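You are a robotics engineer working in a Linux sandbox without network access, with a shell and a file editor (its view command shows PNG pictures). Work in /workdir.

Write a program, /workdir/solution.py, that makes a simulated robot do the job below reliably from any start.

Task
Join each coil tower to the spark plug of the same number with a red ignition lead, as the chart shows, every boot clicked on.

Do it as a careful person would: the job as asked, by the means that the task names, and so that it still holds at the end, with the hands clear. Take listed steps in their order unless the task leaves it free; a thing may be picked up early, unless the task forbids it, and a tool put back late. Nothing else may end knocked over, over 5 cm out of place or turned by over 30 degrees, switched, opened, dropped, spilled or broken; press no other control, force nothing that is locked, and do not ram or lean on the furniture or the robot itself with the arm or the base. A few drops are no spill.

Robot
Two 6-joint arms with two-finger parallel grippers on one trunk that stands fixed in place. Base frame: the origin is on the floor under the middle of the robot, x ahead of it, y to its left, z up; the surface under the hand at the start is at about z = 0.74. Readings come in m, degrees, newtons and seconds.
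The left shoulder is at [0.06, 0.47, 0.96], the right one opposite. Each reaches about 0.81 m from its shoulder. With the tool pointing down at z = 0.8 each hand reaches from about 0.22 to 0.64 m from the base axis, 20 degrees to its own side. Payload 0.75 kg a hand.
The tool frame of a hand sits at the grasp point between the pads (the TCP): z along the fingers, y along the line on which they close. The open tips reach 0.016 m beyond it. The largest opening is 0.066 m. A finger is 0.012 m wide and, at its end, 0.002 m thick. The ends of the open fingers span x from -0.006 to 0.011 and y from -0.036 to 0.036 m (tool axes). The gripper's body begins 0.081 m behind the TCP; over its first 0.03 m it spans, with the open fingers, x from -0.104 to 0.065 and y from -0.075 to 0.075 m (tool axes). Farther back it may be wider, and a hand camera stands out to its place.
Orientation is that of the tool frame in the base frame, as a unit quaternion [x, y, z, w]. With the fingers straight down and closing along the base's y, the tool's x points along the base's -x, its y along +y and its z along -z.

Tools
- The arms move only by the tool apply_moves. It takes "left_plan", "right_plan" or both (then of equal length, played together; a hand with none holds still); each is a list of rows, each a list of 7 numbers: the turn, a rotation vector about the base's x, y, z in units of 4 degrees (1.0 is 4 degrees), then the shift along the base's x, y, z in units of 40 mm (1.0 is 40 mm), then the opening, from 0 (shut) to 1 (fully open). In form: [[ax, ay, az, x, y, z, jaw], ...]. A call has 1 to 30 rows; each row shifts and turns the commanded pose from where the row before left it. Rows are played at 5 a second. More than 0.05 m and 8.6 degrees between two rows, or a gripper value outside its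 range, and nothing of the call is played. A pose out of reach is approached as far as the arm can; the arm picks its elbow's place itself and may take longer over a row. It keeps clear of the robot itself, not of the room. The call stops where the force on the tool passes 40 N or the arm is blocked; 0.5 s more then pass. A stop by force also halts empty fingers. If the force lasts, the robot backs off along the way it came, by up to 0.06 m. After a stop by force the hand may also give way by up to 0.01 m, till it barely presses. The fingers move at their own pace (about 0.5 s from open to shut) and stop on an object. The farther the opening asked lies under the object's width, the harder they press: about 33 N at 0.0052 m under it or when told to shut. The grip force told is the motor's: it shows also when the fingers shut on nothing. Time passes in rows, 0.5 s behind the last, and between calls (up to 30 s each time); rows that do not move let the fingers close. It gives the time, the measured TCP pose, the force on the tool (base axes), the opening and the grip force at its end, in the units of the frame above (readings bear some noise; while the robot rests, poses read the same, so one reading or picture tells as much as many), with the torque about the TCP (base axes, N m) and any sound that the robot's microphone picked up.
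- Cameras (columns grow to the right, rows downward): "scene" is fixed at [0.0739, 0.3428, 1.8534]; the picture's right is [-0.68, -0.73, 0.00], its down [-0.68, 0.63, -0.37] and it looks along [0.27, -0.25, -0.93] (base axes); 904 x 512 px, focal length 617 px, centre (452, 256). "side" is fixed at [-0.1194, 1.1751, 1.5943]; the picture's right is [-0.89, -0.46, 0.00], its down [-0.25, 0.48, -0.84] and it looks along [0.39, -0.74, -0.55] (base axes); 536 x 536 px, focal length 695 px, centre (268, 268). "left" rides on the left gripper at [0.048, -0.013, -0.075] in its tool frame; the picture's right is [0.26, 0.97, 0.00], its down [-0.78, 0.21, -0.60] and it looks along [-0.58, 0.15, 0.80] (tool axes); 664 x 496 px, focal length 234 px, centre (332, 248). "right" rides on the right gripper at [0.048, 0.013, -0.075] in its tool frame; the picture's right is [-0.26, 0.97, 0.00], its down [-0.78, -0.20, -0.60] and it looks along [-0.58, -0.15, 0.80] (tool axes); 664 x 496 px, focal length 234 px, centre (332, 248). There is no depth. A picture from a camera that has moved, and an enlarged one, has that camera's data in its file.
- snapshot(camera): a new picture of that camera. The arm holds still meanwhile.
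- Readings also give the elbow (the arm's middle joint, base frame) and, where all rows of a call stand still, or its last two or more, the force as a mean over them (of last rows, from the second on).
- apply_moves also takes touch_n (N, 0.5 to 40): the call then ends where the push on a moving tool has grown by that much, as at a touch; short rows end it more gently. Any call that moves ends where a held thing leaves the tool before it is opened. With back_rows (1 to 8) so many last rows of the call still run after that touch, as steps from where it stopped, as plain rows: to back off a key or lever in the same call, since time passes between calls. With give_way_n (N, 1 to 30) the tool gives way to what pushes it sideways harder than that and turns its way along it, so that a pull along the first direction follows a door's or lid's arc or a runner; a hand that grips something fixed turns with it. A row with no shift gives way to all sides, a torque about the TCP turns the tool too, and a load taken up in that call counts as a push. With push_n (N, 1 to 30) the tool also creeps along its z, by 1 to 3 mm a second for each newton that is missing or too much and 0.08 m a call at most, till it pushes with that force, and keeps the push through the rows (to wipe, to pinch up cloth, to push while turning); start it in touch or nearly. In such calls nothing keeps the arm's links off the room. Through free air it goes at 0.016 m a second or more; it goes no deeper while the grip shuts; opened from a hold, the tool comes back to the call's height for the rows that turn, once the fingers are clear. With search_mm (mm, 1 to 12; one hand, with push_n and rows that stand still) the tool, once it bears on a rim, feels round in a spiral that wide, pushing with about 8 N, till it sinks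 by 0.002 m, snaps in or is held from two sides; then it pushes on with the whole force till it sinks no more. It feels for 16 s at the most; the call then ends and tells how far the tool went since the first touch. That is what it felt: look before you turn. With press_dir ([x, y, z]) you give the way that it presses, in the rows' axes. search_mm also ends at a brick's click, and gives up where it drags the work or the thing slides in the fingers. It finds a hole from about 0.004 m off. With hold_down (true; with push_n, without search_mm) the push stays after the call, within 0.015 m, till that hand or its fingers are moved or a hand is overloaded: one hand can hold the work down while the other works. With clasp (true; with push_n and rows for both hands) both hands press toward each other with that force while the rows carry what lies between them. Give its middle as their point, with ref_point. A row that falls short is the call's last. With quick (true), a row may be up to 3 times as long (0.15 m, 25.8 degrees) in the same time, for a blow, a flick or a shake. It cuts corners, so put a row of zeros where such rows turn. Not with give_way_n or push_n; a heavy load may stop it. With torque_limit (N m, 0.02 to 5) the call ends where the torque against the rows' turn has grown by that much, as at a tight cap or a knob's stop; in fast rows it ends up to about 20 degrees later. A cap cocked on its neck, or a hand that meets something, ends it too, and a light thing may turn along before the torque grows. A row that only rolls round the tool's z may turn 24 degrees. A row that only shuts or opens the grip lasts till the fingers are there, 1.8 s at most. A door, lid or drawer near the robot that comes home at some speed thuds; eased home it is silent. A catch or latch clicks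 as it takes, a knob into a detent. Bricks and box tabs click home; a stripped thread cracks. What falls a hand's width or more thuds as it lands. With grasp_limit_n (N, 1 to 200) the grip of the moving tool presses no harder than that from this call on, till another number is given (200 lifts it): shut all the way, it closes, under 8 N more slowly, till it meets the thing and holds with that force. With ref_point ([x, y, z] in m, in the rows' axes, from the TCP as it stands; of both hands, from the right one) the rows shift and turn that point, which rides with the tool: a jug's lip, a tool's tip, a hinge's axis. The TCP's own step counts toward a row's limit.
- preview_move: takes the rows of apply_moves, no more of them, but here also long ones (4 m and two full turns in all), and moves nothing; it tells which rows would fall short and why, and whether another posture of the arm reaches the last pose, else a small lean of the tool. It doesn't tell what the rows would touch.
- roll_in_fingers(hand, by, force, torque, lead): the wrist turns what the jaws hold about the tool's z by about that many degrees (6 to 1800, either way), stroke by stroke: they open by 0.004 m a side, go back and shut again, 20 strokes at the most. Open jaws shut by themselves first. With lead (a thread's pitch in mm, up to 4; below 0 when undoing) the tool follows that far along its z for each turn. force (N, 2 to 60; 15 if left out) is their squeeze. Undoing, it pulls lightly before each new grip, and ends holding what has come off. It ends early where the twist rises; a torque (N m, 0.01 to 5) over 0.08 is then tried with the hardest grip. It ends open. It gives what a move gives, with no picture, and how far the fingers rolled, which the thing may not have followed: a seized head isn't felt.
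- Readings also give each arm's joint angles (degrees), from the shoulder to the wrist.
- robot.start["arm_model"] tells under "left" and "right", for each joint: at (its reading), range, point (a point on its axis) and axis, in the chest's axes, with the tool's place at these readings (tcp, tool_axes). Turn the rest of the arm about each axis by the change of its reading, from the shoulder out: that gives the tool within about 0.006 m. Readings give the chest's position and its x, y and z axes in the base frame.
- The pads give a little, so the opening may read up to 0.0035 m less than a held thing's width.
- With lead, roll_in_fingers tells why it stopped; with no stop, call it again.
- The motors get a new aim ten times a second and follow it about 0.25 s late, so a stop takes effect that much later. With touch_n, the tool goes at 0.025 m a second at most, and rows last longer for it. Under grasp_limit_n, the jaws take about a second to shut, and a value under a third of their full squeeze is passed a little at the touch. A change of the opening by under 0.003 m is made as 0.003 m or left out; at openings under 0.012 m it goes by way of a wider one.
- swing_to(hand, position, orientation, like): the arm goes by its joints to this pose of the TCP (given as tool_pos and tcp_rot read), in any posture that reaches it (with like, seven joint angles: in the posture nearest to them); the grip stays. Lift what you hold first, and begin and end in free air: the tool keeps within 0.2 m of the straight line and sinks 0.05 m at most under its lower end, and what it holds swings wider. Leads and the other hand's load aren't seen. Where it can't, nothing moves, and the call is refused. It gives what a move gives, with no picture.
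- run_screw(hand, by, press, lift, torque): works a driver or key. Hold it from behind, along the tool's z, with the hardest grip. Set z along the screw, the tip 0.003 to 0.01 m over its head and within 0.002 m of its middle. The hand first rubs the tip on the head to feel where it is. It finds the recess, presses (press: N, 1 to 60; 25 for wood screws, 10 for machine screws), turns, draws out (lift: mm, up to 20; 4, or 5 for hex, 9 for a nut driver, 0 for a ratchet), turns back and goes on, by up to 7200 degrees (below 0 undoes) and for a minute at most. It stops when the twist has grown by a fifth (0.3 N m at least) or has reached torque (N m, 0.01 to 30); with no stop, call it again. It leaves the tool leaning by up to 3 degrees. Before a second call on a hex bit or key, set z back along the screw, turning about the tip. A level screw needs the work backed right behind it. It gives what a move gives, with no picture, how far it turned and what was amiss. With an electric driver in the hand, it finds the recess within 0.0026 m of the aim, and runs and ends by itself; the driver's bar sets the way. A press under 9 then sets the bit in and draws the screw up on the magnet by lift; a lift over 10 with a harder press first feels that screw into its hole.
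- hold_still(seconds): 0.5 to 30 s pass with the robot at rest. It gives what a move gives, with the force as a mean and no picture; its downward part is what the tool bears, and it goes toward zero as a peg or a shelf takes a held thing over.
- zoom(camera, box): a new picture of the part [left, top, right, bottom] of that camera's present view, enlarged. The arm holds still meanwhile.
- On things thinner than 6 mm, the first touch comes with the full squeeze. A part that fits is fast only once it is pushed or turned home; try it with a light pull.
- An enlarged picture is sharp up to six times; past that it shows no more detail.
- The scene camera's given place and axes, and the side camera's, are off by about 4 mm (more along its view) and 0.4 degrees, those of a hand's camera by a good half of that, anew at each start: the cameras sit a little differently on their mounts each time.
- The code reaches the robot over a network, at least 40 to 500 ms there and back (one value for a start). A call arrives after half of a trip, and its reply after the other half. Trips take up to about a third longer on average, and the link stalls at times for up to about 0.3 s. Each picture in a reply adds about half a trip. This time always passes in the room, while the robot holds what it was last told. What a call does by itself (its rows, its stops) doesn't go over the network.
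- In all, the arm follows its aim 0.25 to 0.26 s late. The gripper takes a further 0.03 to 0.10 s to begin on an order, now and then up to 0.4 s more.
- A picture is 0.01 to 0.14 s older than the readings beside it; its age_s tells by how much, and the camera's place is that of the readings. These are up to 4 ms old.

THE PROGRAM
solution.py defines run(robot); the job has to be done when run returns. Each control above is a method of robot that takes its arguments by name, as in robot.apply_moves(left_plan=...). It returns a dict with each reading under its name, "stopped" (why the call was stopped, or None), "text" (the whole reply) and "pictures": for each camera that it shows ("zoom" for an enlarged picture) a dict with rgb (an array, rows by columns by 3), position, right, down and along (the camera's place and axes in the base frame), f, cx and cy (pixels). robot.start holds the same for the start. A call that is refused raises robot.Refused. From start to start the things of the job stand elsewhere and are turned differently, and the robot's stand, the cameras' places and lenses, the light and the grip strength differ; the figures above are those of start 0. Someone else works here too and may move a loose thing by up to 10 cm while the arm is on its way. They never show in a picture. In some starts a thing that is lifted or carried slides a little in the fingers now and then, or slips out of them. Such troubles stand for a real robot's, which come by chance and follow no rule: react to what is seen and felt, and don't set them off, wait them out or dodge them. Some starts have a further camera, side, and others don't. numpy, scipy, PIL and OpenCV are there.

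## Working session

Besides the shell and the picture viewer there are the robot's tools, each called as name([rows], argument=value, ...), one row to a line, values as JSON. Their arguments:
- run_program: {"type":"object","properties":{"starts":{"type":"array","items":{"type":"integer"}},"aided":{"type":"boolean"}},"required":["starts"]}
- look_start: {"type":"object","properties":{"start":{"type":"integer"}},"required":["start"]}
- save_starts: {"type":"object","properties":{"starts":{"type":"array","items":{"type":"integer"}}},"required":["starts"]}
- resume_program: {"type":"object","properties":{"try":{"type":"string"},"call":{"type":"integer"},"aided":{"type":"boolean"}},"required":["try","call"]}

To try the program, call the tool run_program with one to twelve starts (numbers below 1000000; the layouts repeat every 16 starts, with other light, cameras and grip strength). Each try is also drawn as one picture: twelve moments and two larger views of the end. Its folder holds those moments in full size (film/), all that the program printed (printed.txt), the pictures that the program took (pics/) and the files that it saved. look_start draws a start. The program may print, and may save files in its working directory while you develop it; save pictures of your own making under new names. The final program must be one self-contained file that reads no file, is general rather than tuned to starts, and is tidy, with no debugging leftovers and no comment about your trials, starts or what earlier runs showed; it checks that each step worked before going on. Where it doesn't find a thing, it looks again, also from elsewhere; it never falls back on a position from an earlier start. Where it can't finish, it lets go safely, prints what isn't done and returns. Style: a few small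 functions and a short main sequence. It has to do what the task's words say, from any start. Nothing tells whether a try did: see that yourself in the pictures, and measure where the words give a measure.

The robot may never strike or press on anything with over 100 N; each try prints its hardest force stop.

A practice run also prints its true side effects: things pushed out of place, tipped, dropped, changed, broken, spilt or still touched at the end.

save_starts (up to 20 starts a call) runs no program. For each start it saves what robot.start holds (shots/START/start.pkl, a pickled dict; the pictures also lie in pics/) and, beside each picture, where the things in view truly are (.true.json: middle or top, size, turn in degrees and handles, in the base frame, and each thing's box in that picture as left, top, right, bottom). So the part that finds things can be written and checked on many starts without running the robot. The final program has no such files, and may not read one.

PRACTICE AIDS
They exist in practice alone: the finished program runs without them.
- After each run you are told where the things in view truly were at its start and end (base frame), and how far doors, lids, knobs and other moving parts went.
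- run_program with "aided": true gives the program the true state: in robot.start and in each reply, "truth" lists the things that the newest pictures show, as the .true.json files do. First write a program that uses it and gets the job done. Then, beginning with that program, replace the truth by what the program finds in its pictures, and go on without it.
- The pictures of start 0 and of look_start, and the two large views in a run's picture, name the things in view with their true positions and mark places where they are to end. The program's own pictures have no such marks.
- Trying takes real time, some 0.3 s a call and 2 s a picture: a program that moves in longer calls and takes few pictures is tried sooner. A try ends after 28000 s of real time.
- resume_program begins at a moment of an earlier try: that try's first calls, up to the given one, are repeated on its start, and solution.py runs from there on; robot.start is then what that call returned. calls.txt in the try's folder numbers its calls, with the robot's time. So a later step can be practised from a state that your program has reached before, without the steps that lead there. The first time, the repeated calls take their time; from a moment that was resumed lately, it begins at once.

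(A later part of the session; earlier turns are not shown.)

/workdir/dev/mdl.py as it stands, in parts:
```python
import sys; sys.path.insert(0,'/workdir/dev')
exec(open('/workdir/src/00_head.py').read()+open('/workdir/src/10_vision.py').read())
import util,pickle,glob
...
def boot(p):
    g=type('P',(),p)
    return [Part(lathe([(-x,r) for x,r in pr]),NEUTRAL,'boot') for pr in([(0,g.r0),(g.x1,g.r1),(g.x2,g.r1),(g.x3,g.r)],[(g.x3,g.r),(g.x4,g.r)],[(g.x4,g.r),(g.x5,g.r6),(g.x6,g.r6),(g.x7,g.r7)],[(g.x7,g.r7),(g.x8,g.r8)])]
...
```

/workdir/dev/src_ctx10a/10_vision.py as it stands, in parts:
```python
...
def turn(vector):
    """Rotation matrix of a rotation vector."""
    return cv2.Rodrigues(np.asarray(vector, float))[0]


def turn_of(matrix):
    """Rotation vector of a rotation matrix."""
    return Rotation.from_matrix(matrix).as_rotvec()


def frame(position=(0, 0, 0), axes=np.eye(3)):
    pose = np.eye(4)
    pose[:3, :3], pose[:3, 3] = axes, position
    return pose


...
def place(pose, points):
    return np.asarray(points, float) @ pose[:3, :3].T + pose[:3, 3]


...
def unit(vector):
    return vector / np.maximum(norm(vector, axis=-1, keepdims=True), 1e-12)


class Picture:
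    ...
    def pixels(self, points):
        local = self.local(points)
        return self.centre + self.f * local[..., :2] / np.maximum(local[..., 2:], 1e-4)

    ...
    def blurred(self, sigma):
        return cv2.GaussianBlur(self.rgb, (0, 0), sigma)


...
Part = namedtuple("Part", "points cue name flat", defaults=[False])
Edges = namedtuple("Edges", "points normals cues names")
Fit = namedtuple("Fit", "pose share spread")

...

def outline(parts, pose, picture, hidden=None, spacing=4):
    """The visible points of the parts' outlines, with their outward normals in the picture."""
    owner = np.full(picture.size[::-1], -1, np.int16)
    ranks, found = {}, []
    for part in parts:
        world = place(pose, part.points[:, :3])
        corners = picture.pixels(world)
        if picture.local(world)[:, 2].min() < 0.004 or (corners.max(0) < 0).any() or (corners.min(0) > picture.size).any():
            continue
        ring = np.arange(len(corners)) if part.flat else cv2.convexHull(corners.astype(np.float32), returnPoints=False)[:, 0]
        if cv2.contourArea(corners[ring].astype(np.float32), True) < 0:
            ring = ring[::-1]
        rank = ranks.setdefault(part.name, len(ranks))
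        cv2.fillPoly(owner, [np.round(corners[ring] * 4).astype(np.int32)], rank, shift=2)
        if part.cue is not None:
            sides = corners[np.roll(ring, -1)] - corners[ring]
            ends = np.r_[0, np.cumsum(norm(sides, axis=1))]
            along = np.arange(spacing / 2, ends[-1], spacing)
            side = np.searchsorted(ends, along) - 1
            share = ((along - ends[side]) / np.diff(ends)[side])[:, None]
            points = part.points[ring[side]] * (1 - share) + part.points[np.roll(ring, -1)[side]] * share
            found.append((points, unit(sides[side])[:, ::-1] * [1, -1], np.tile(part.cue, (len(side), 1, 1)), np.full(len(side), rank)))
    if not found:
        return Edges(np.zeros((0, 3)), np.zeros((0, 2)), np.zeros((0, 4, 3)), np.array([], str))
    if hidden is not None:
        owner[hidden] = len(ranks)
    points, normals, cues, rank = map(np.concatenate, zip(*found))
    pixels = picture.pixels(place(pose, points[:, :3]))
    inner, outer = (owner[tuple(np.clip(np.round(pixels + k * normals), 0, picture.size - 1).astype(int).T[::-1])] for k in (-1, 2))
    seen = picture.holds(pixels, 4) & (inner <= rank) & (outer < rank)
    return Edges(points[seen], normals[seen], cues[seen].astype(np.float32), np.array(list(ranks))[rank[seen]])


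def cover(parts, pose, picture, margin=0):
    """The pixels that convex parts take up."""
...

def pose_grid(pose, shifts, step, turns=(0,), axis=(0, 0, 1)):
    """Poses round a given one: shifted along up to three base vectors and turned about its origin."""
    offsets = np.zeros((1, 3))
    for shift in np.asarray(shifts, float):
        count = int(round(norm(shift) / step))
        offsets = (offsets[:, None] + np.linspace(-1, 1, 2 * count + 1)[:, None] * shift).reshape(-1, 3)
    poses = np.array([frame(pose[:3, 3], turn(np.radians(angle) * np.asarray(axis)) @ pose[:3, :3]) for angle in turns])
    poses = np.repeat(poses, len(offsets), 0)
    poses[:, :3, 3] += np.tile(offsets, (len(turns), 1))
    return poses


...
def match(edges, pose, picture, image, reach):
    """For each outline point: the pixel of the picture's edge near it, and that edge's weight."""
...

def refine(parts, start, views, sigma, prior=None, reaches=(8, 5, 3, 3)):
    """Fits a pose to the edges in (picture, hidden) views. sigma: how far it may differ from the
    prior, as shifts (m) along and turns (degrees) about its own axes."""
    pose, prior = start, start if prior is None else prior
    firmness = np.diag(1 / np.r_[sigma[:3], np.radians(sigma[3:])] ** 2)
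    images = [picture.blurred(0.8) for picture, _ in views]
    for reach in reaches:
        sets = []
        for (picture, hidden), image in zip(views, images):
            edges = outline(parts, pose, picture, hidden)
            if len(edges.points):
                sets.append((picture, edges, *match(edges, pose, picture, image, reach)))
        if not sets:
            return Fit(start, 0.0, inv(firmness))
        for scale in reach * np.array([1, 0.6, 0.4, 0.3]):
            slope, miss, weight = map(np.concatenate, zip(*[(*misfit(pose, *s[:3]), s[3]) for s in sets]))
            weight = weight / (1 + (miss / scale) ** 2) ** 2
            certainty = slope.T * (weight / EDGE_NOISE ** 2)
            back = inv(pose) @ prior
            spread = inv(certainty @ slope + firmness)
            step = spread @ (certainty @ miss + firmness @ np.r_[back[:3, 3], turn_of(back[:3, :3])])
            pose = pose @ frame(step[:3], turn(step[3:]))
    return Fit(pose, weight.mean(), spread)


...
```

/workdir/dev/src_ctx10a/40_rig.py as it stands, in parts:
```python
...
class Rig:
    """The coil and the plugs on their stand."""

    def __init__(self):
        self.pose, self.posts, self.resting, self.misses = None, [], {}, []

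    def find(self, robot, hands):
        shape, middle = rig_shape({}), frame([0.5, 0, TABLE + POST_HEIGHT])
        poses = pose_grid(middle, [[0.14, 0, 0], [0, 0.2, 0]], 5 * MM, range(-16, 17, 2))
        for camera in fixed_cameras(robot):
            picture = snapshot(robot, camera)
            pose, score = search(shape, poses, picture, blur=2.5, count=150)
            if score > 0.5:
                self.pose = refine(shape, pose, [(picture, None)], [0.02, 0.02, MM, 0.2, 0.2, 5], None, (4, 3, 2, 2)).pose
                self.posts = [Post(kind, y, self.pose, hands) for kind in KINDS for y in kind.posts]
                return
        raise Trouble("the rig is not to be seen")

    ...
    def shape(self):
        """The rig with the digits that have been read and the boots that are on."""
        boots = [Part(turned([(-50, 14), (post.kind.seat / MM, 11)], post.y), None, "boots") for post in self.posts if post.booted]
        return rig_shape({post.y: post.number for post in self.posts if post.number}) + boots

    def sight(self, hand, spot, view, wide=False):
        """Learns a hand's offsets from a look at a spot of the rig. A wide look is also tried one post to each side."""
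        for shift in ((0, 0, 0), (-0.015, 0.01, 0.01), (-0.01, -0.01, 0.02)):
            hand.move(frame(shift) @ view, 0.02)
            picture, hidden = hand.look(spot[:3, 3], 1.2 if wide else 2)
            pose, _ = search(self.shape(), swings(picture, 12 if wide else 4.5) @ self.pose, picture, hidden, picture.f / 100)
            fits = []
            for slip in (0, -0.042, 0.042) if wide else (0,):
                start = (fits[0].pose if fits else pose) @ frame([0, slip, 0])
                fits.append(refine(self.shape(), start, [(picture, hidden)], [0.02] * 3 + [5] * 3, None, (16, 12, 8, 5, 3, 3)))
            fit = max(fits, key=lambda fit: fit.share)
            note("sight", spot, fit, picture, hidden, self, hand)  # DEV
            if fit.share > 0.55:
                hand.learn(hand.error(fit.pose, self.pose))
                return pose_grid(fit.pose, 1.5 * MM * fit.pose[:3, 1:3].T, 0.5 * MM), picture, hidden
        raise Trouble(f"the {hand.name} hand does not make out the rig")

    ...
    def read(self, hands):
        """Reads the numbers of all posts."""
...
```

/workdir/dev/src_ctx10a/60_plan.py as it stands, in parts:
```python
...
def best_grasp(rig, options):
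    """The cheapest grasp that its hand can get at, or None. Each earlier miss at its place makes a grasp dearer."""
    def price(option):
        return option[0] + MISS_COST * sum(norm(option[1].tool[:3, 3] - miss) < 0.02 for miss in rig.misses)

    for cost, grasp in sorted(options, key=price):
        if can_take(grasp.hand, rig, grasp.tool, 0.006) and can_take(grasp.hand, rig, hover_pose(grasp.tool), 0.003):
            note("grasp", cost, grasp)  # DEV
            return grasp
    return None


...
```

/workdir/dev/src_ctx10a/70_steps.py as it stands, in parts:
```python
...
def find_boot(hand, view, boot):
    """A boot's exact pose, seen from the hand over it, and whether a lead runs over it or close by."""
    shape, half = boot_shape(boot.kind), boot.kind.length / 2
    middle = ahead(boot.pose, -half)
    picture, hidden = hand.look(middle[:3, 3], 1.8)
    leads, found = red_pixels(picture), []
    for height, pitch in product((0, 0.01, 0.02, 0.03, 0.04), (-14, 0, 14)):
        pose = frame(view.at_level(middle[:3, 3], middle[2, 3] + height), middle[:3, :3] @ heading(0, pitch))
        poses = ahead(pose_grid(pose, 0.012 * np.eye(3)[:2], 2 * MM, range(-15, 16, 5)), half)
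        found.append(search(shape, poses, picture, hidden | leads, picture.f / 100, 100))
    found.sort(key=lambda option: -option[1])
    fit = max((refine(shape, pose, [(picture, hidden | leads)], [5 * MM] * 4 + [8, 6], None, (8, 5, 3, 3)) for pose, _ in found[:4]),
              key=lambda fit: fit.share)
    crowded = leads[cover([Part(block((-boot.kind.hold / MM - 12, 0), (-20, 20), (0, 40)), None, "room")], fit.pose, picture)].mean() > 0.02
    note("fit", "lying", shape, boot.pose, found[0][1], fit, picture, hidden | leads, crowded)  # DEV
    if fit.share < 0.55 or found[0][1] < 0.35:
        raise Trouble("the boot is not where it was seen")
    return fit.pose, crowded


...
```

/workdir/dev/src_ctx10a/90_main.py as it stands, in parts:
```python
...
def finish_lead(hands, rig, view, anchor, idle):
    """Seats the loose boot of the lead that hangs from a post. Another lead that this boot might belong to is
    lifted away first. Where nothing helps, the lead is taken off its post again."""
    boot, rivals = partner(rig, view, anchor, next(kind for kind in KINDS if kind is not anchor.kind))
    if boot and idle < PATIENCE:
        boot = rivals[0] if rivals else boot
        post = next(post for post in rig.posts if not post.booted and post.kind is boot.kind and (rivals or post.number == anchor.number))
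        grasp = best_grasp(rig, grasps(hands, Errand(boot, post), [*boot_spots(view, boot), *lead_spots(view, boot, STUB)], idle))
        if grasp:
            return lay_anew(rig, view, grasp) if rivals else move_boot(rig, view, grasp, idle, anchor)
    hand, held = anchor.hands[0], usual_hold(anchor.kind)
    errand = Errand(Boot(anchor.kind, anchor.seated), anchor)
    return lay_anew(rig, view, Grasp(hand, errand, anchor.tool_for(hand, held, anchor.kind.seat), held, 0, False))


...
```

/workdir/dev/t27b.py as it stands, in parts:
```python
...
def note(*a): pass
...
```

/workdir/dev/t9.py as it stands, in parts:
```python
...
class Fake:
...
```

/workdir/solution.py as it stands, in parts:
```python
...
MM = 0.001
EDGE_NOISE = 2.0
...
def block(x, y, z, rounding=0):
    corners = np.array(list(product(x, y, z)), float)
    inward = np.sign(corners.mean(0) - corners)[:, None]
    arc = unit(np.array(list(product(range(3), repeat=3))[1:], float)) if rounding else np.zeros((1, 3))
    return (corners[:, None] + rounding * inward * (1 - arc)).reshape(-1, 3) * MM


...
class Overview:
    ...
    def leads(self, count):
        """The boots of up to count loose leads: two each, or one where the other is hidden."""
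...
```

```bash
cd /workdir && cat src/20_models.py src/30_hand.py
```

```text
# ---------------------------------------------------------------- shapes (mm)

# The rig's x is the way a boot is pushed, from the tips of the posts; its z is 0 at their axes.
TABLE, POST_HEIGHT = 0.74, 0.05
Kind = namedtuple("Kind", "name side posts face seat radius length hold profile")
GREY = Kind("tower", 1, (165, 125, 85, 45), 27.9, 0.0207, 0.0096, 0.044, 0.020,
            [(0, 10.1), (3.1, 10.2), (4.2, 9.6), (29.4, 9.6), (31.1, 10.2), (33, 10.2), (40, 5.2), (44, 4.8)])
BLACK = Kind("plug", -1, (-35, -80, -125, -170), 51.8, 0.030, 0.0086, 0.060, 0.034,
             [(0, 9.1), (3.2, 9.2), (4.2, 8.6), (45.2, 8.6), (46.7, 9.3), (48.7, 9.3), (56, 5.2), (60, 4.8)])
KINDS = GREY, BLACK
DIGITS = {
    1: [(-1.6, 9.8), (-6.3, 6.8), (-6.3, 3.6), (-1.6, 6.4), (-1.6, -6.7), (-6.4, -6.7), (-6.4, -9.7), (7, -9.7),
        (7, -6.7), (2.4, -6.7), (2.4, 9.8)],
    2: [(-3.9, 9), (-5.8, 7.2), (-6.8, 4.1), (-3.1, 3.9), (-2.3, 5.8), (-0.2, 6.7), (1.8, 5.9), (2.3, 4.2), (1.4, 2),
        (-4, -2.8), (-6, -5.3), (-7.1, -7.3), (-7.1, -9.8), (6.3, -9.8), (6.3, -6.7), (-2.5, -6.7), (-1.1, -4.8),
        (4, -0.5), (5.6, 1.7), (6.2, 4.5), (5.4, 7.4), (3.7, 8.9), (-0.3, 9.9)],
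    3: [(-0.3, 9.9), (-3.7, 9.2), (-6, 7.4), (-6.9, 4.5), (-3.2, 4.2), (-2.3, 6.2), (-0.3, 6.8), (1.6, 5.9), (2.2, 4.2),
        (1.3, 2.3), (-2.4, 1.8), (-2.4, -1.3), (0.4, -1.5), (2, -2.3), (2.6, -4), (1.6, -6), (-0.6, -6.6), (-2.6, -5.8),
        (-3.5, -3.7), (-7.4, -4.1), (-6.4, -7.1), (-4.3, -8.9), (-0.5, -9.8), (3.6, -9), (5.8, -6.9), (6.5, -3.9),
        (5.5, -1.3), (2.5, 0.2), (5.2, 2), (6.1, 4.7), (5.4, 7.4), (3.4, 9.2)],
    4: [(0.9, 9.9), (-7.6, -2.7), (-7.6, -5.7), (1.2, -5.7), (1.2, -9.8), (5, -9.8), (5, -5.7), (7.6, -5.7), (7.6, -2.7),
        (5, -2.7), (5, 9.9)]}


def block(x, y, z, rounding=0):
    corners = np.array(list(product(x, y, z)), float)
    inward = np.sign(corners.mean(0) - corners)[:, None]
    arc = unit(np.array(list(product(range(3), repeat=3))[1:], float)) if rounding else np.zeros((1, 3))
    return (corners[:, None] + rounding * inward * (1 - arc)).reshape(-1, 3) * MM


def turned(profile, y=0):
    """A solid of revolution about x, from (x, radius) pairs."""
    angles = np.arange(32) * np.pi / 16
    return np.concatenate([np.c_[np.full(32, x), y + r * np.cos(angles), r * np.sin(angles)] for x, r in profile]) * MM


def digit_shape(kind, y, number):
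    points = np.array(DIGITS[number])
    corners = np.c_[np.full(len(points), kind.face), y - 0.2 - points[:, 0], 29.8 + points[:, 1]] * MM
    return Part(corners, BRIGHT if kind is GREY else DARK, f"digit {y}", True)


def rig_shape(numbers):
    """The rig; numbers maps the y of a post to the digit over it, where that is known."""
    spans = [(y, y + 51.1) for y in np.arange(-4, 4) * 51.1]
    parts = [Part(block((24.5, 124), span, (-49.8, -41.4)), DULL, "base") for span in spans]
    parts += [Part(block((84, 90.2), span, (-41.4, 71.4)), RED, "back") for span in spans]
    parts += [Part(block((84, 84), (-85, 85), (53.2, 69.4)), BRIGHT, "label"),
              Part(block((51.8, 84), (-194.6, -9.9), (-41.4, 46), 3.2), NEUTRAL, "head"),
              Part(block((27.9, 84), (20.2, 189.6), (-41.4, 45.9), 6), DULL, "coil"),
              Part(block((39, 74), (50, 159), (45.9, 51)), None, "lid")]
    parts += [digit_shape(kind, y, numbers[y]) for kind in KINDS for y in kind.posts if y in numbers]
    for y in GREY.posts:
        parts += [Part(turned([(4.4, 4.7), (7.3, 6.2), (20.7, 6.2)], y), BRIGHT, f"post {y}"),
                  Part(turned([(0, 2.6), (0.5, 3), (4.4, 3)], y), BRASS, f"tip {y}")]
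    for y in BLACK.posts:
        parts += [Part(turned([(4.2, 3.3), (9.7, 5.2), (36.2, 5.2)], y), BRIGHT, f"post {y}"),
                  Part(turned([(-2, 3.2), (4.2, 3.2)], y), None, f"tip {y}")]
    return parts


def boot_shape(kind, opening=1.0):
    """A boot, squashed to the jaws' opening, and the start of its lead. x points out of its mouth."""
    rings, squash = [(-x, r) for x, r in kind.profile], min(1, (opening + 0.3 * MM) / (2 * kind.radius))
    parts = [Part(turned(rings[a:b]) * [1, squash, 1], NEUTRAL, "boot") for a, b in ((0, 3), (2, 4), (3, 7), (6, 8))]
    return parts + [Part(turned([(rings[-1][0], 3.8), (rings[-1][0] - 10, 4.5)]), None, "lead")]


def finger_shapes(opening):
    """Both fingers in the tool's frame."""
    blade = np.array([(-1.9, 0, 15.2), (7.9, 0, 15.2), (-1.9, 2.2, 15.2), (7.9, 2.2, 15.2), (18.9, 5.7, -38.5),
                      (18.9, 24.9, -38.5), (-25.2, 6.1, -53.3), (-25.2, 26.2, -53.3)]) * MM
    knuckle = turned([(7.1, 8.9), (26.2, 8.9)])[:, [1, 0, 2]] + np.array([18.1, 0, -50.6]) * MM
    pieces = (blade, DULL), (knuckle, DULL), (block((-22, 19.5), (6, 26.2), (-72, -55)), None)
    return [Part((points + [0, opening / 2, 0]) * [1, side, 1], cue, f"finger {side}")
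            for side in (-1, 1) for points, cue in pieces]


# ---------------------------------------------------------------- hands

DOWN = frame(axes=np.diag([-1.0, 1, -1]))
FULL_OPENING, WRIST, LINK, REACH = 0.066, 0.2, 0.303, 0.57
JOINT_STIFFNESS, MOST_BEND = np.array([78, 210, 1, 235, 60, 100, 10]), np.radians(6.7)  # N m a radian
OFFSET_DOUBT = np.diag(np.r_[np.radians([2] * 7), [3 * MM] * 3] ** 2)
SIGHT_DOUBT = np.diag(np.r_[[1.5 * MM] * 3, np.radians([0.4] * 3)] ** 2)


class Trouble(Exception):
    """A step did not work."""


def tool_pose(position, yaw=0.0, pitch=0.0, roll=0.0):
    """The fingers point down, then forward by pitch, then to the left by roll."""
    return frame(position, heading(yaw, pitch, roll)) @ DOWN


def raised(pose, height):
    return frame([0, 0, height]) @ pose


def ahead(pose, distance):
    return pose @ frame([distance, 0, 0])


def fixed_cameras(robot):
    return [camera for camera in ("scene", "side") if camera in robot.start["pictures"]]


def snapshot(robot, camera):
    return Picture(robot.snapshot(camera=camera)["pictures"][camera])


def enlarged(robot, camera, lens, pixel, zoom):
    half = lens.size / zoom / 2
    centre = np.clip(pixel, half, lens.size - half)
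    box = [int(value) for value in np.r_[centre - half, centre + half]]
    return Picture(robot.zoom(camera=camera, box=box)["pictures"]["zoom"])


class Hand:
    """One hand. Its readings lie off the truth by offsets of the joints, which are learnt from views of the rig."""

    def __init__(self, robot, name):
        self.robot, self.name, self.reply, self.snapped = robot, name, robot.start, False
        self.side = 1 if name == "left" else -1
        self.shoulder = np.array([0.06, 0.47 * self.side, 0.96])
        self.jaw, self.lead, self.trim = min(1.0, self.opening / FULL_OPENING), np.zeros(6), np.zeros(6)
        self.offsets, self.doubt = np.zeros(10), OFFSET_DOUBT
        self.model = robot.start["arm_model"][name]
        self.lens = Picture(robot.start["pictures"][name])
        self.mount = self.find_mount()

    def reading(self, key):
        return np.array(self.reply[f"{self.name}_{key}"])

    @property
    def read_pose(self):
        return frame(self.reading("tool_pos"), Rotation.from_quat(self.reading("tcp_rot")).as_matrix())

    @property
    def slopes(self):
        """How the tool shifts and turns with each joint's offset, and with a shift of the whole arm."""
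        return np.c_[self.links()[1].T, np.eye(6, 3)]

    @property
    def bias(self):
        return self.slopes @ self.offsets + self.trim

    @property
    def pose(self):
        return moved(self.read_pose, self.bias)

    @property
    def opening(self):
        return float(self.reading("gripper_width"))

    def stretch(self, pose):
        """The distance from the shoulder to the wrist with the tool at a pose."""
        return norm(place(pose, [0, 0, -WRIST]) - self.shoulder)

    def wrist_bend(self, pose):
        """How far the tool points down from the line of the forearm. Near 0 the wrist spins round."""
        way = place(pose, [0, 0, -WRIST]) - self.shoulder
        out = unit(way * [1, 1, 0])
        forearm = np.arctan2(-way[2], way @ out) + np.arccos(min(1, norm(way) / (2 * LINK)))
        return np.degrees(np.arctan2(-pose[2, 2], pose[:3, 2] @ out) - forearm)

    def twist(self, pose):
        """The tool's yaw from the arm's own bearing: about what the last joint has to turn."""
        return (yaw_of(pose[:3, 1]) - yaw_of(pose[:3, 3] - self.shoulder) + 90) % 360 - 180

    def unwound_yaw(self, pose):
        return yaw_of(pose[:3, 3] - self.shoulder) + self.twist(pose)

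    def links(self, bend=0):
        """The tool's pose with the joints bent from their readings, and how it moves for a turn of each."""
        pose, axes, points = np.eye(4), [], []
        angles = np.radians(self.reading("joint angles") - self.model["at"]) + bend
        for axis, point, angle in zip(np.array(self.model["axis"]), np.array(self.model["point"]), angles):
            axes.append(pose[:3, :3] @ axis)
            points.append(place(pose, point))
            pose = pose @ frame(point, turn(axis * angle)) @ frame(-point)
        pose = pose @ frame(self.model["tcp"])
        return pose, np.c_[np.cross(axes, pose[:3, 3] - points), axes]

    def find_mount(self):
        """The camera's true pose in the tool's frame, from where it sees the fingers."""
        fingers = finger_shapes(self.opening)
        tool, _ = search(fingers, pose_grid(self.pose, 6 * MM * np.eye(3), MM), self.lens, blur=3)
        fit = refine(fingers, tool, [(self.lens, None)], [3 * MM] * 3 + [0.4] * 3, self.pose, (5, 4, 3, 3))
        return inv(fit.pose) @ self.lens.pose

    def look(self, point, zoom):
        """An enlarged picture round a point, and the pixels in it that the fingers hide."""
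        self.lens.pose = self.pose @ self.mount
        picture = enlarged(self.robot, self.name, self.lens, self.lens.pixels(point), zoom)
        picture.pose = self.lens.pose
        return picture, cover(finger_shapes(self.opening), self.pose, picture, int(picture.f / 90))

    def error(self, seen, true):
        """How far the hand is from where it is thought to be, if a thing is seen off its true pose."""
        return gap(self.pose, true @ inv(seen) @ self.pose)

    def learn(self, error):
        gain = self.doubt @ self.slopes.T @ inv(self.slopes @ self.doubt @ self.slopes.T + SIGHT_DOUBT)
        self.offsets, self.doubt = self.offsets + gain @ error, self.doubt - gain @ self.slopes @ self.doubt

    def hears(self, sound):
        return sound in str(self.reply.get("heard"))

    def order(self, control, **arguments):
        try:
            self.reply = control(**arguments)
        except self.robot.Refused as refusal:
            raise Trouble(refusal) from refusal
        self.snapped = self.hears("snap") or (self.snapped and not self.hears("pop"))
        if self.reply["stopped"]:
            self.lead = np.zeros(6)
            raise Trouble(self.reply["stopped"])

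    def play(self, steps, **options):
        """Plays steps of shift (m) and turn (radians)."""
        rows = [[*np.degrees(step[3:]) / 4, *step[:3] / 0.04, self.jaw] for step in steps]
        self.order(self.robot.apply_moves, **{f"{self.name}_plan": np.array(rows).tolist()}, **options)

    def move(self, goal, pace=0.03):
        """Goes straight to a pose, by no more than pace metres a row."""
        target = moved(goal, -self.bias)
        way = gap(self.read_pose, target)
        spin = np.radians(self.unwound_yaw(goal) - self.unwound_yaw(self.pose))
        count = int(np.ceil(max(norm(way[:3]) / pace, norm(way[3:]) / min(4 * pace, 0.14), 0.5)))
        if abs(spin) > 2 or count > 30:
            self.move(moved(self.pose, np.r_[way[:3], [0, 0, spin] if abs(spin) > 2 else way[3:]] / 2), pace)
            return self.move(goal, pace)
        self.play([way / count] * count)
        if norm(gap(self.read_pose, target) * np.repeat([1, WRIST], 3)) > 0.05:
            raise Trouble(f"the {self.name} hand falls short")

    def grip(self, opening):
        self.jaw = min(1.0, opening / FULL_OPENING)
        self.play([np.zeros(6)])

    def exert(self, force, shift=(0, 0, 0)):
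        """Sets the command as far ahead of a tool that is held up as the soft joints need for a force."""
        pose, levers = self.links()
        lead = gap(pose, self.links(np.clip(levers[:, :3] @ force / JOINT_STIFFNESS, -MOST_BEND, MOST_BEND))[0])
        way, self.lead = lead - self.lead + np.r_[shift, 0, 0, 0], lead
        count = 2 + int(norm(way[:3]) / 0.015)
        self.play([way / count] * count)

    def touch_down(self, pose):
        """Sinks to a pose; where that is on the table, it feels its way over the last stretch."""
        self.move(raised(pose, 0.022), 0.01)
        self.move(raised(pose, 0.008), 0.005)
        if pose[2, 3] > TABLE + 0.03:
            return self.move(raised(pose, -0.003), 0.004)
        with suppress(Trouble):
            self.play([np.zeros(6)] * 8, push_n=2, press_dir=[0, 0, -1])

    def rise(self, height):
        if self.pose[2, 3] < height - 0.01:
            self.move(raised(self.pose, height - self.pose[2, 3]), 0.02)

    def come_over(self, pose):
        """Goes to a place over a pose, by a way that keeps clear of the rig and the shoulder."""
        self.rise(0.92)
        if (self.pose[0, 3] < 0.2) != (pose[0, 3] < 0.2) and max(abs(self.pose[1, 3]), abs(pose[1, 3])) > 0.3:
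            self.move(tool_pose([0.3, 0.25 * self.side, 0.97], 0, 15), 0.04)
        self.move(raised(pose, max(0, 0.92 - pose[2, 3])), 0.04)

    def park(self):
        """Goes out of the way of the other hand and of the scene camera, and turns a flipped forearm back."""
        rest = tool_pose([0.06, 0.2 * self.side, 1.0], 0, 10)
        if abs(self.reading("joint angles")[4]) > 100:
            with suppress(Trouble):
                self.rise(0.98)
            self.order(self.robot.swing_to, hand=self.name, position=rest[:3, 3].tolist(), like=self.model["at"],
                       orientation=Rotation.from_matrix(rest[:3, :3]).as_quat().tolist())
        if norm(gap(self.pose, rest)[:3]) > 0.04:
            self.come_over(rest)
```

```bash
cd /workdir && python3 - <<'E'
import re
def sub(f,a,b,n=1):
    f='/workdir/src/'+f; s=open(f).read(); assert s.count(a)==n,(f,a,s.count(a)); open(f,'w').write(s.replace(a,b))
def between(f,a,z,b):
    f='/workdir/src/'+f; s=open(f).read(); i=s.index(a); j=s.index(z,i) if z else len(s); open(f,'w').write(s[:i]+b+s[j:])
V='10_vision.py'
sub(V,'"points normals cues names"','"points normals cues"')
sub(V,'"pose share spread"','"pose share"')
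sub(V,'np.zeros((0, 4, 3)), np.array([], str))','np.zeros((0, 4, 3)))')
sub(V,', np.array(list(ranks))[rank[seen]])',')')
sub(V,'''            found.append((points, unit(sides[side])[:, ::-1] * [1, -1], np.tile(part.cue, (len(side), 1, 1)), np.full(len(side), rank)))
''','''            normals = unit(sides[side])[:, ::-1] * [1, -1]
            found.append((points, normals, np.tile(part.cue, (len(side), 1, 1)), np.full(len(side), rank)))
''')
sub(V,'turns=(0,), axis=(0, 0, 1)):','turns=(0,)):')
sub(V,'turn(np.radians(angle) * np.asarray(axis))','turn([0, 0, np.radians(angle)])')
sub(V,'and turned about its origin.','and turned about the vertical.')
between(V,'def refine(',None,'''def refine(parts, start, picture, hidden, sigma, reaches=(8, 5, 3, 3), prior=None):
    """Fits a pose to a picture's edges, and tells the share of the outline that they bear out. sigma: how far
    it may differ from the prior, as shifts (m) along and turns (degrees) about its own axes."""
    pose, prior, image = start, start if prior is None else prior, picture.blurred(0.8)
    firmness = np.diag(1 / np.r_[sigma[:3], np.radians(sigma[3:])] ** 2)
    for reach in reaches:
        edges = outline(parts, pose, picture, hidden)
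        if not len(edges.points):
            return Fit(start, 0.0)
        targets, strength = match(edges, pose, picture, image, reach)
        for scale in reach * np.array([1, 0.6, 0.4, 0.3]):
            slope, miss = misfit(pose, picture, edges, targets)
            weight = strength / (1 + (miss / scale) ** 2) ** 2
            certainty, back = slope.T * (weight / EDGE_NOISE ** 2), inv(pose) @ prior
            step = inv(certainty @ slope + firmness) @ (certainty @ miss + firmness @ np.r_[back[:3, 3], turn_of(back[:3, :3])])
            pose = pose @ frame(step[:3], turn(step[3:]))
    return Fit(pose, weight.mean())


def misfit(pose, picture, edges, targets):
    """How the outline points move along their normals as the pose changes, and how far they have to."""
    world = place(pose, edges.points)
    local = picture.local(world)
    slope = np.c_[edges.normals, -(edges.normals * local[:, :2]).sum(1) / local[:, 2]] * picture.f / local[:, 2:]
    slope = slope @ picture.pose[:3, :3].T @ pose[:3, :3]
    return np.c_[slope, np.cross(edges.points, slope)], ((targets - picture.pixels(world)) * edges.normals).sum(1)
''')
f='/workdir/src/'+V; s=open(f).read().replace('points[:, :3]','points'); open(f,'w').write(s)
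sub('30_hand.py','[(self.lens, None)], [3 * MM] * 3 + [0.4] * 3, self.pose, (5, 4, 3, 3))','self.lens, None, [3 * MM] * 3 + [0.4] * 3, (5, 4, 3, 3), self.pose)')
sub('40_rig.py','[(picture, None)], [0.02, 0.02, MM, 0.2, 0.2, 5], None, ','picture, None, [0.02, 0.02, MM, 0.2, 0.2, 5], ')
sub('40_rig.py','[(picture, hidden)], [0.02] * 3 + [5] * 3, None, ','picture, hidden, [0.02] * 3 + [5] * 3, ')
sub('70_steps.py','[(picture, hidden | leads)], [5 * MM] * 4 + [8, 6], None, (8, 5, 3, 3))','picture, hidden | leads, [5 * MM] * 4 + [8, 6])')
sub('70_steps.py','[(picture, hidden)]','picture, hidden',2)
sub('70_steps.py','''    crowded = leads[cover([Part(block((-boot.kind.hold / MM - 12, 0), (-20, 20), (0, 40)), None, "room")], fit.pose, picture)].mean() > 0.02
''','''    room = Part(block((-boot.kind.hold / MM - 12, 0), (-20, 20), (0, 40)), None, "room")
    crowded = leads[cover([room], fit.pose, picture)].mean() > 0.02
''')
sub('60_plan.py','''    for cost, grasp in sorted(options, key=price):''','''    for _, grasp in sorted(options, key=price):''')
sub('60_plan.py','note("grasp", cost, grasp)','note("grasp", _, grasp)')
sub('40_rig.py','''    """The coil and the plugs on their stand."""''','''    """The coil and the plugs on their stand, with where boots lay before each lead was begun and where grasps missed."""''')
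E
./mk.sh && awk 'length>130{print FILENAME": "FNR": "length}' solution.py; cat > dev/same.py <<'E'
"""does solution.py give the same commands as a recorded run?"""
import sys,io,contextlib; sys.path.insert(0,'/workdir/dev'); from replay import *
for run in sys.argv[1:]:
    class Check(Fake):
        worst=0
        def __getattr__(s,name):
            call=Fake.__getattr__(s,name)
            def c(**kw):
                r=call(**kw); old=s.log[-1][1]; assert kw.keys()==old.keys(),(len(s.log),kw,old)
                for k in kw:
                    if not isinstance(kw[k],str): s.worst=max(s.worst,np.abs(np.array(kw[k],float)-np.array(old[k],float)).max())
                return r
            return c
    r=Check(run); ns={}; exec(open('/workdir/solution.py').read(),ns); o=io.StringIO()
    with contextlib.redirect_stdout(o): ns['run'](r)
    print(run,len(r.log),len(r.full),r.worst,o.getvalue().splitlines()[-1],flush=True)
E
export OMP_NUM_THREADS=1; (timeout 550 python3 dev/same.py 036_start119 > /tmp/a.txt 2>&1 &); timeout 550 python3 dev/same.py 036_start159; cat /tmp/a.txt
```

```text
1364 solution.py
solution.py: 132: 132
solution.py: 594: 131
solution.py: 1323: 138
036_start159 733 733 0 All four leads are clicked on.
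036_start119 487 487 0 All four leads are clicked on.
```

```bash
cd /workdir && python3 - <<'E'
def sub(f,a,b,n=1):
    f='/workdir/src/'+f; s=open(f).read(); assert s.count(a)==n,(f,a,s.count(a)); open(f,'w').write(s.replace(a,b))
sub('10_vision.py','.astype(int).T[::-1])] for k in (-1, 2))','.astype(int).T[::-1])]\n                    for k in (-1, 2))')
sub('40_rig.py','None, "boots") for post in self.posts if post.booted]','None, "boots")\n                 for post in self.posts if post.booted]')
sub('90_main.py','''        post = next(post for post in rig.posts if not post.booted and post.kind is boot.kind and (rivals or post.number == anchor.number))
''','''        free = [post for post in rig.posts if post.kind is boot.kind and not post.booted]
        post = next(post for post in free if rivals or post.number == anchor.number)
''')
E
./mk.sh && cp -r src dev/src_ctx10b && cp solution.py dev/final_ctx10b.py && md5sum solution.py && grep -n "#" solution.py | cut -c1-150 && tail -45 solution.py
```

```text
1367 solution.py
bb257c839c66c9cce47f3838d3cc6680  solution.py
16:# ---------------------------------------------------------------- geometry
89:# ---------------------------------------------------------------- fitting outlines to pictures
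91:# A part is a convex solid or a flat polygon. Its cue lists the changes of colour that may be
92:# met on leaving it; a part without a cue only hides others. Later parts hide earlier ones.
237:# ---------------------------------------------------------------- shapes (mm)
239:# The rig's x is the way a boot is pushed, from the tips of the posts; its z is 0 at their axes.
316:# ---------------------------------------------------------------- hands
320:JOINT_STIFFNESS, MOST_BEND = np.array([78, 210, 1, 235, 60, 100, 10]), np.radians(6.7)  # N m a radian
520:# ---------------------------------------------------------------- the rig
662:# ---------------------------------------------------------------- the table from above
803:# ---------------------------------------------------------------- planning
818:# An errand is to seat a boot on its post or, with a wish, to lay it near that place.
820:# held is the boot's pose in the tool's frame; back is how far behind the boot's end its lead is taken.
978:# ---------------------------------------------------------------- handling a boot
1142:            if force > 16 and -hand.reading("force") @ axis < 10:  # the robot has given way
1219:# ---------------------------------------------------------------- the job
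    if boot and idle < PATIENCE:
        boot = rivals[0] if rivals else boot
        free = [post for post in rig.posts if post.kind is boot.kind and not post.booted]
        post = next(post for post in free if rivals or post.number == anchor.number)
        grasp = best_grasp(rig, grasps(hands, Errand(boot, post), [*boot_spots(view, boot), *lead_spots(view, boot, STUB)], idle))
        if grasp:
            return lay_anew(rig, view, grasp) if rivals else move_boot(rig, view, grasp, idle, anchor)
    hand, held = anchor.hands[0], usual_hold(anchor.kind)
    errand = Errand(Boot(anchor.kind, anchor.seated), anchor)
    return lay_anew(rig, view, Grasp(hand, errand, anchor.tool_for(hand, held, anchor.kind.seat), held, 0, False))


def advance(robot, hands, rig, idle):
    """Does the next step of the job; idle counts the steps since a boot last went on or off."""
    stuck = [post for post in rig.posts if post.booted and not post.clicked]
    anchors = [post for pair in rig.open_pairs() for post in pair.values() if post.booted]
    if not rig.posts:
        rig.find(robot, hands)
    elif not rig.posts[0].number:
        rig.read(hands)
    elif stuck:
        press_on(stuck[0])
    elif anchors:
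        finish_lead(hands, rig, survey(robot, hands, rig), anchors[0], idle)
    else:
        begin_lead(hands, rig, survey(robot, hands, rig), idle)


def run(robot):
    hands, rig = [Hand(robot, name) for name in ("left", "right")], Rig()
    state, idle = None, 0
    for step in range(MOST_STEPS + 1):
        for hand in hands:
            withdraw(hand, rig)
        rig.check(robot, hands)
        before, state = state, [(post.number, post.booted, post.clicked) for post in rig.posts]
        idle = idle + 1 if state == before else 0
        missing = [str(post) for post in rig.posts if not post.clicked] if rig.posts else ["any post"]
        if not missing or idle == MOST_IDLE or step == MOST_STEPS:
            break
        try:
            advance(robot, hands, rig, idle)
        except Trouble as trouble:
            print(trouble)
    print("Not done: no boot is clicked onto " + ", ".join(missing) if missing else "All four leads are clicked on.")
```

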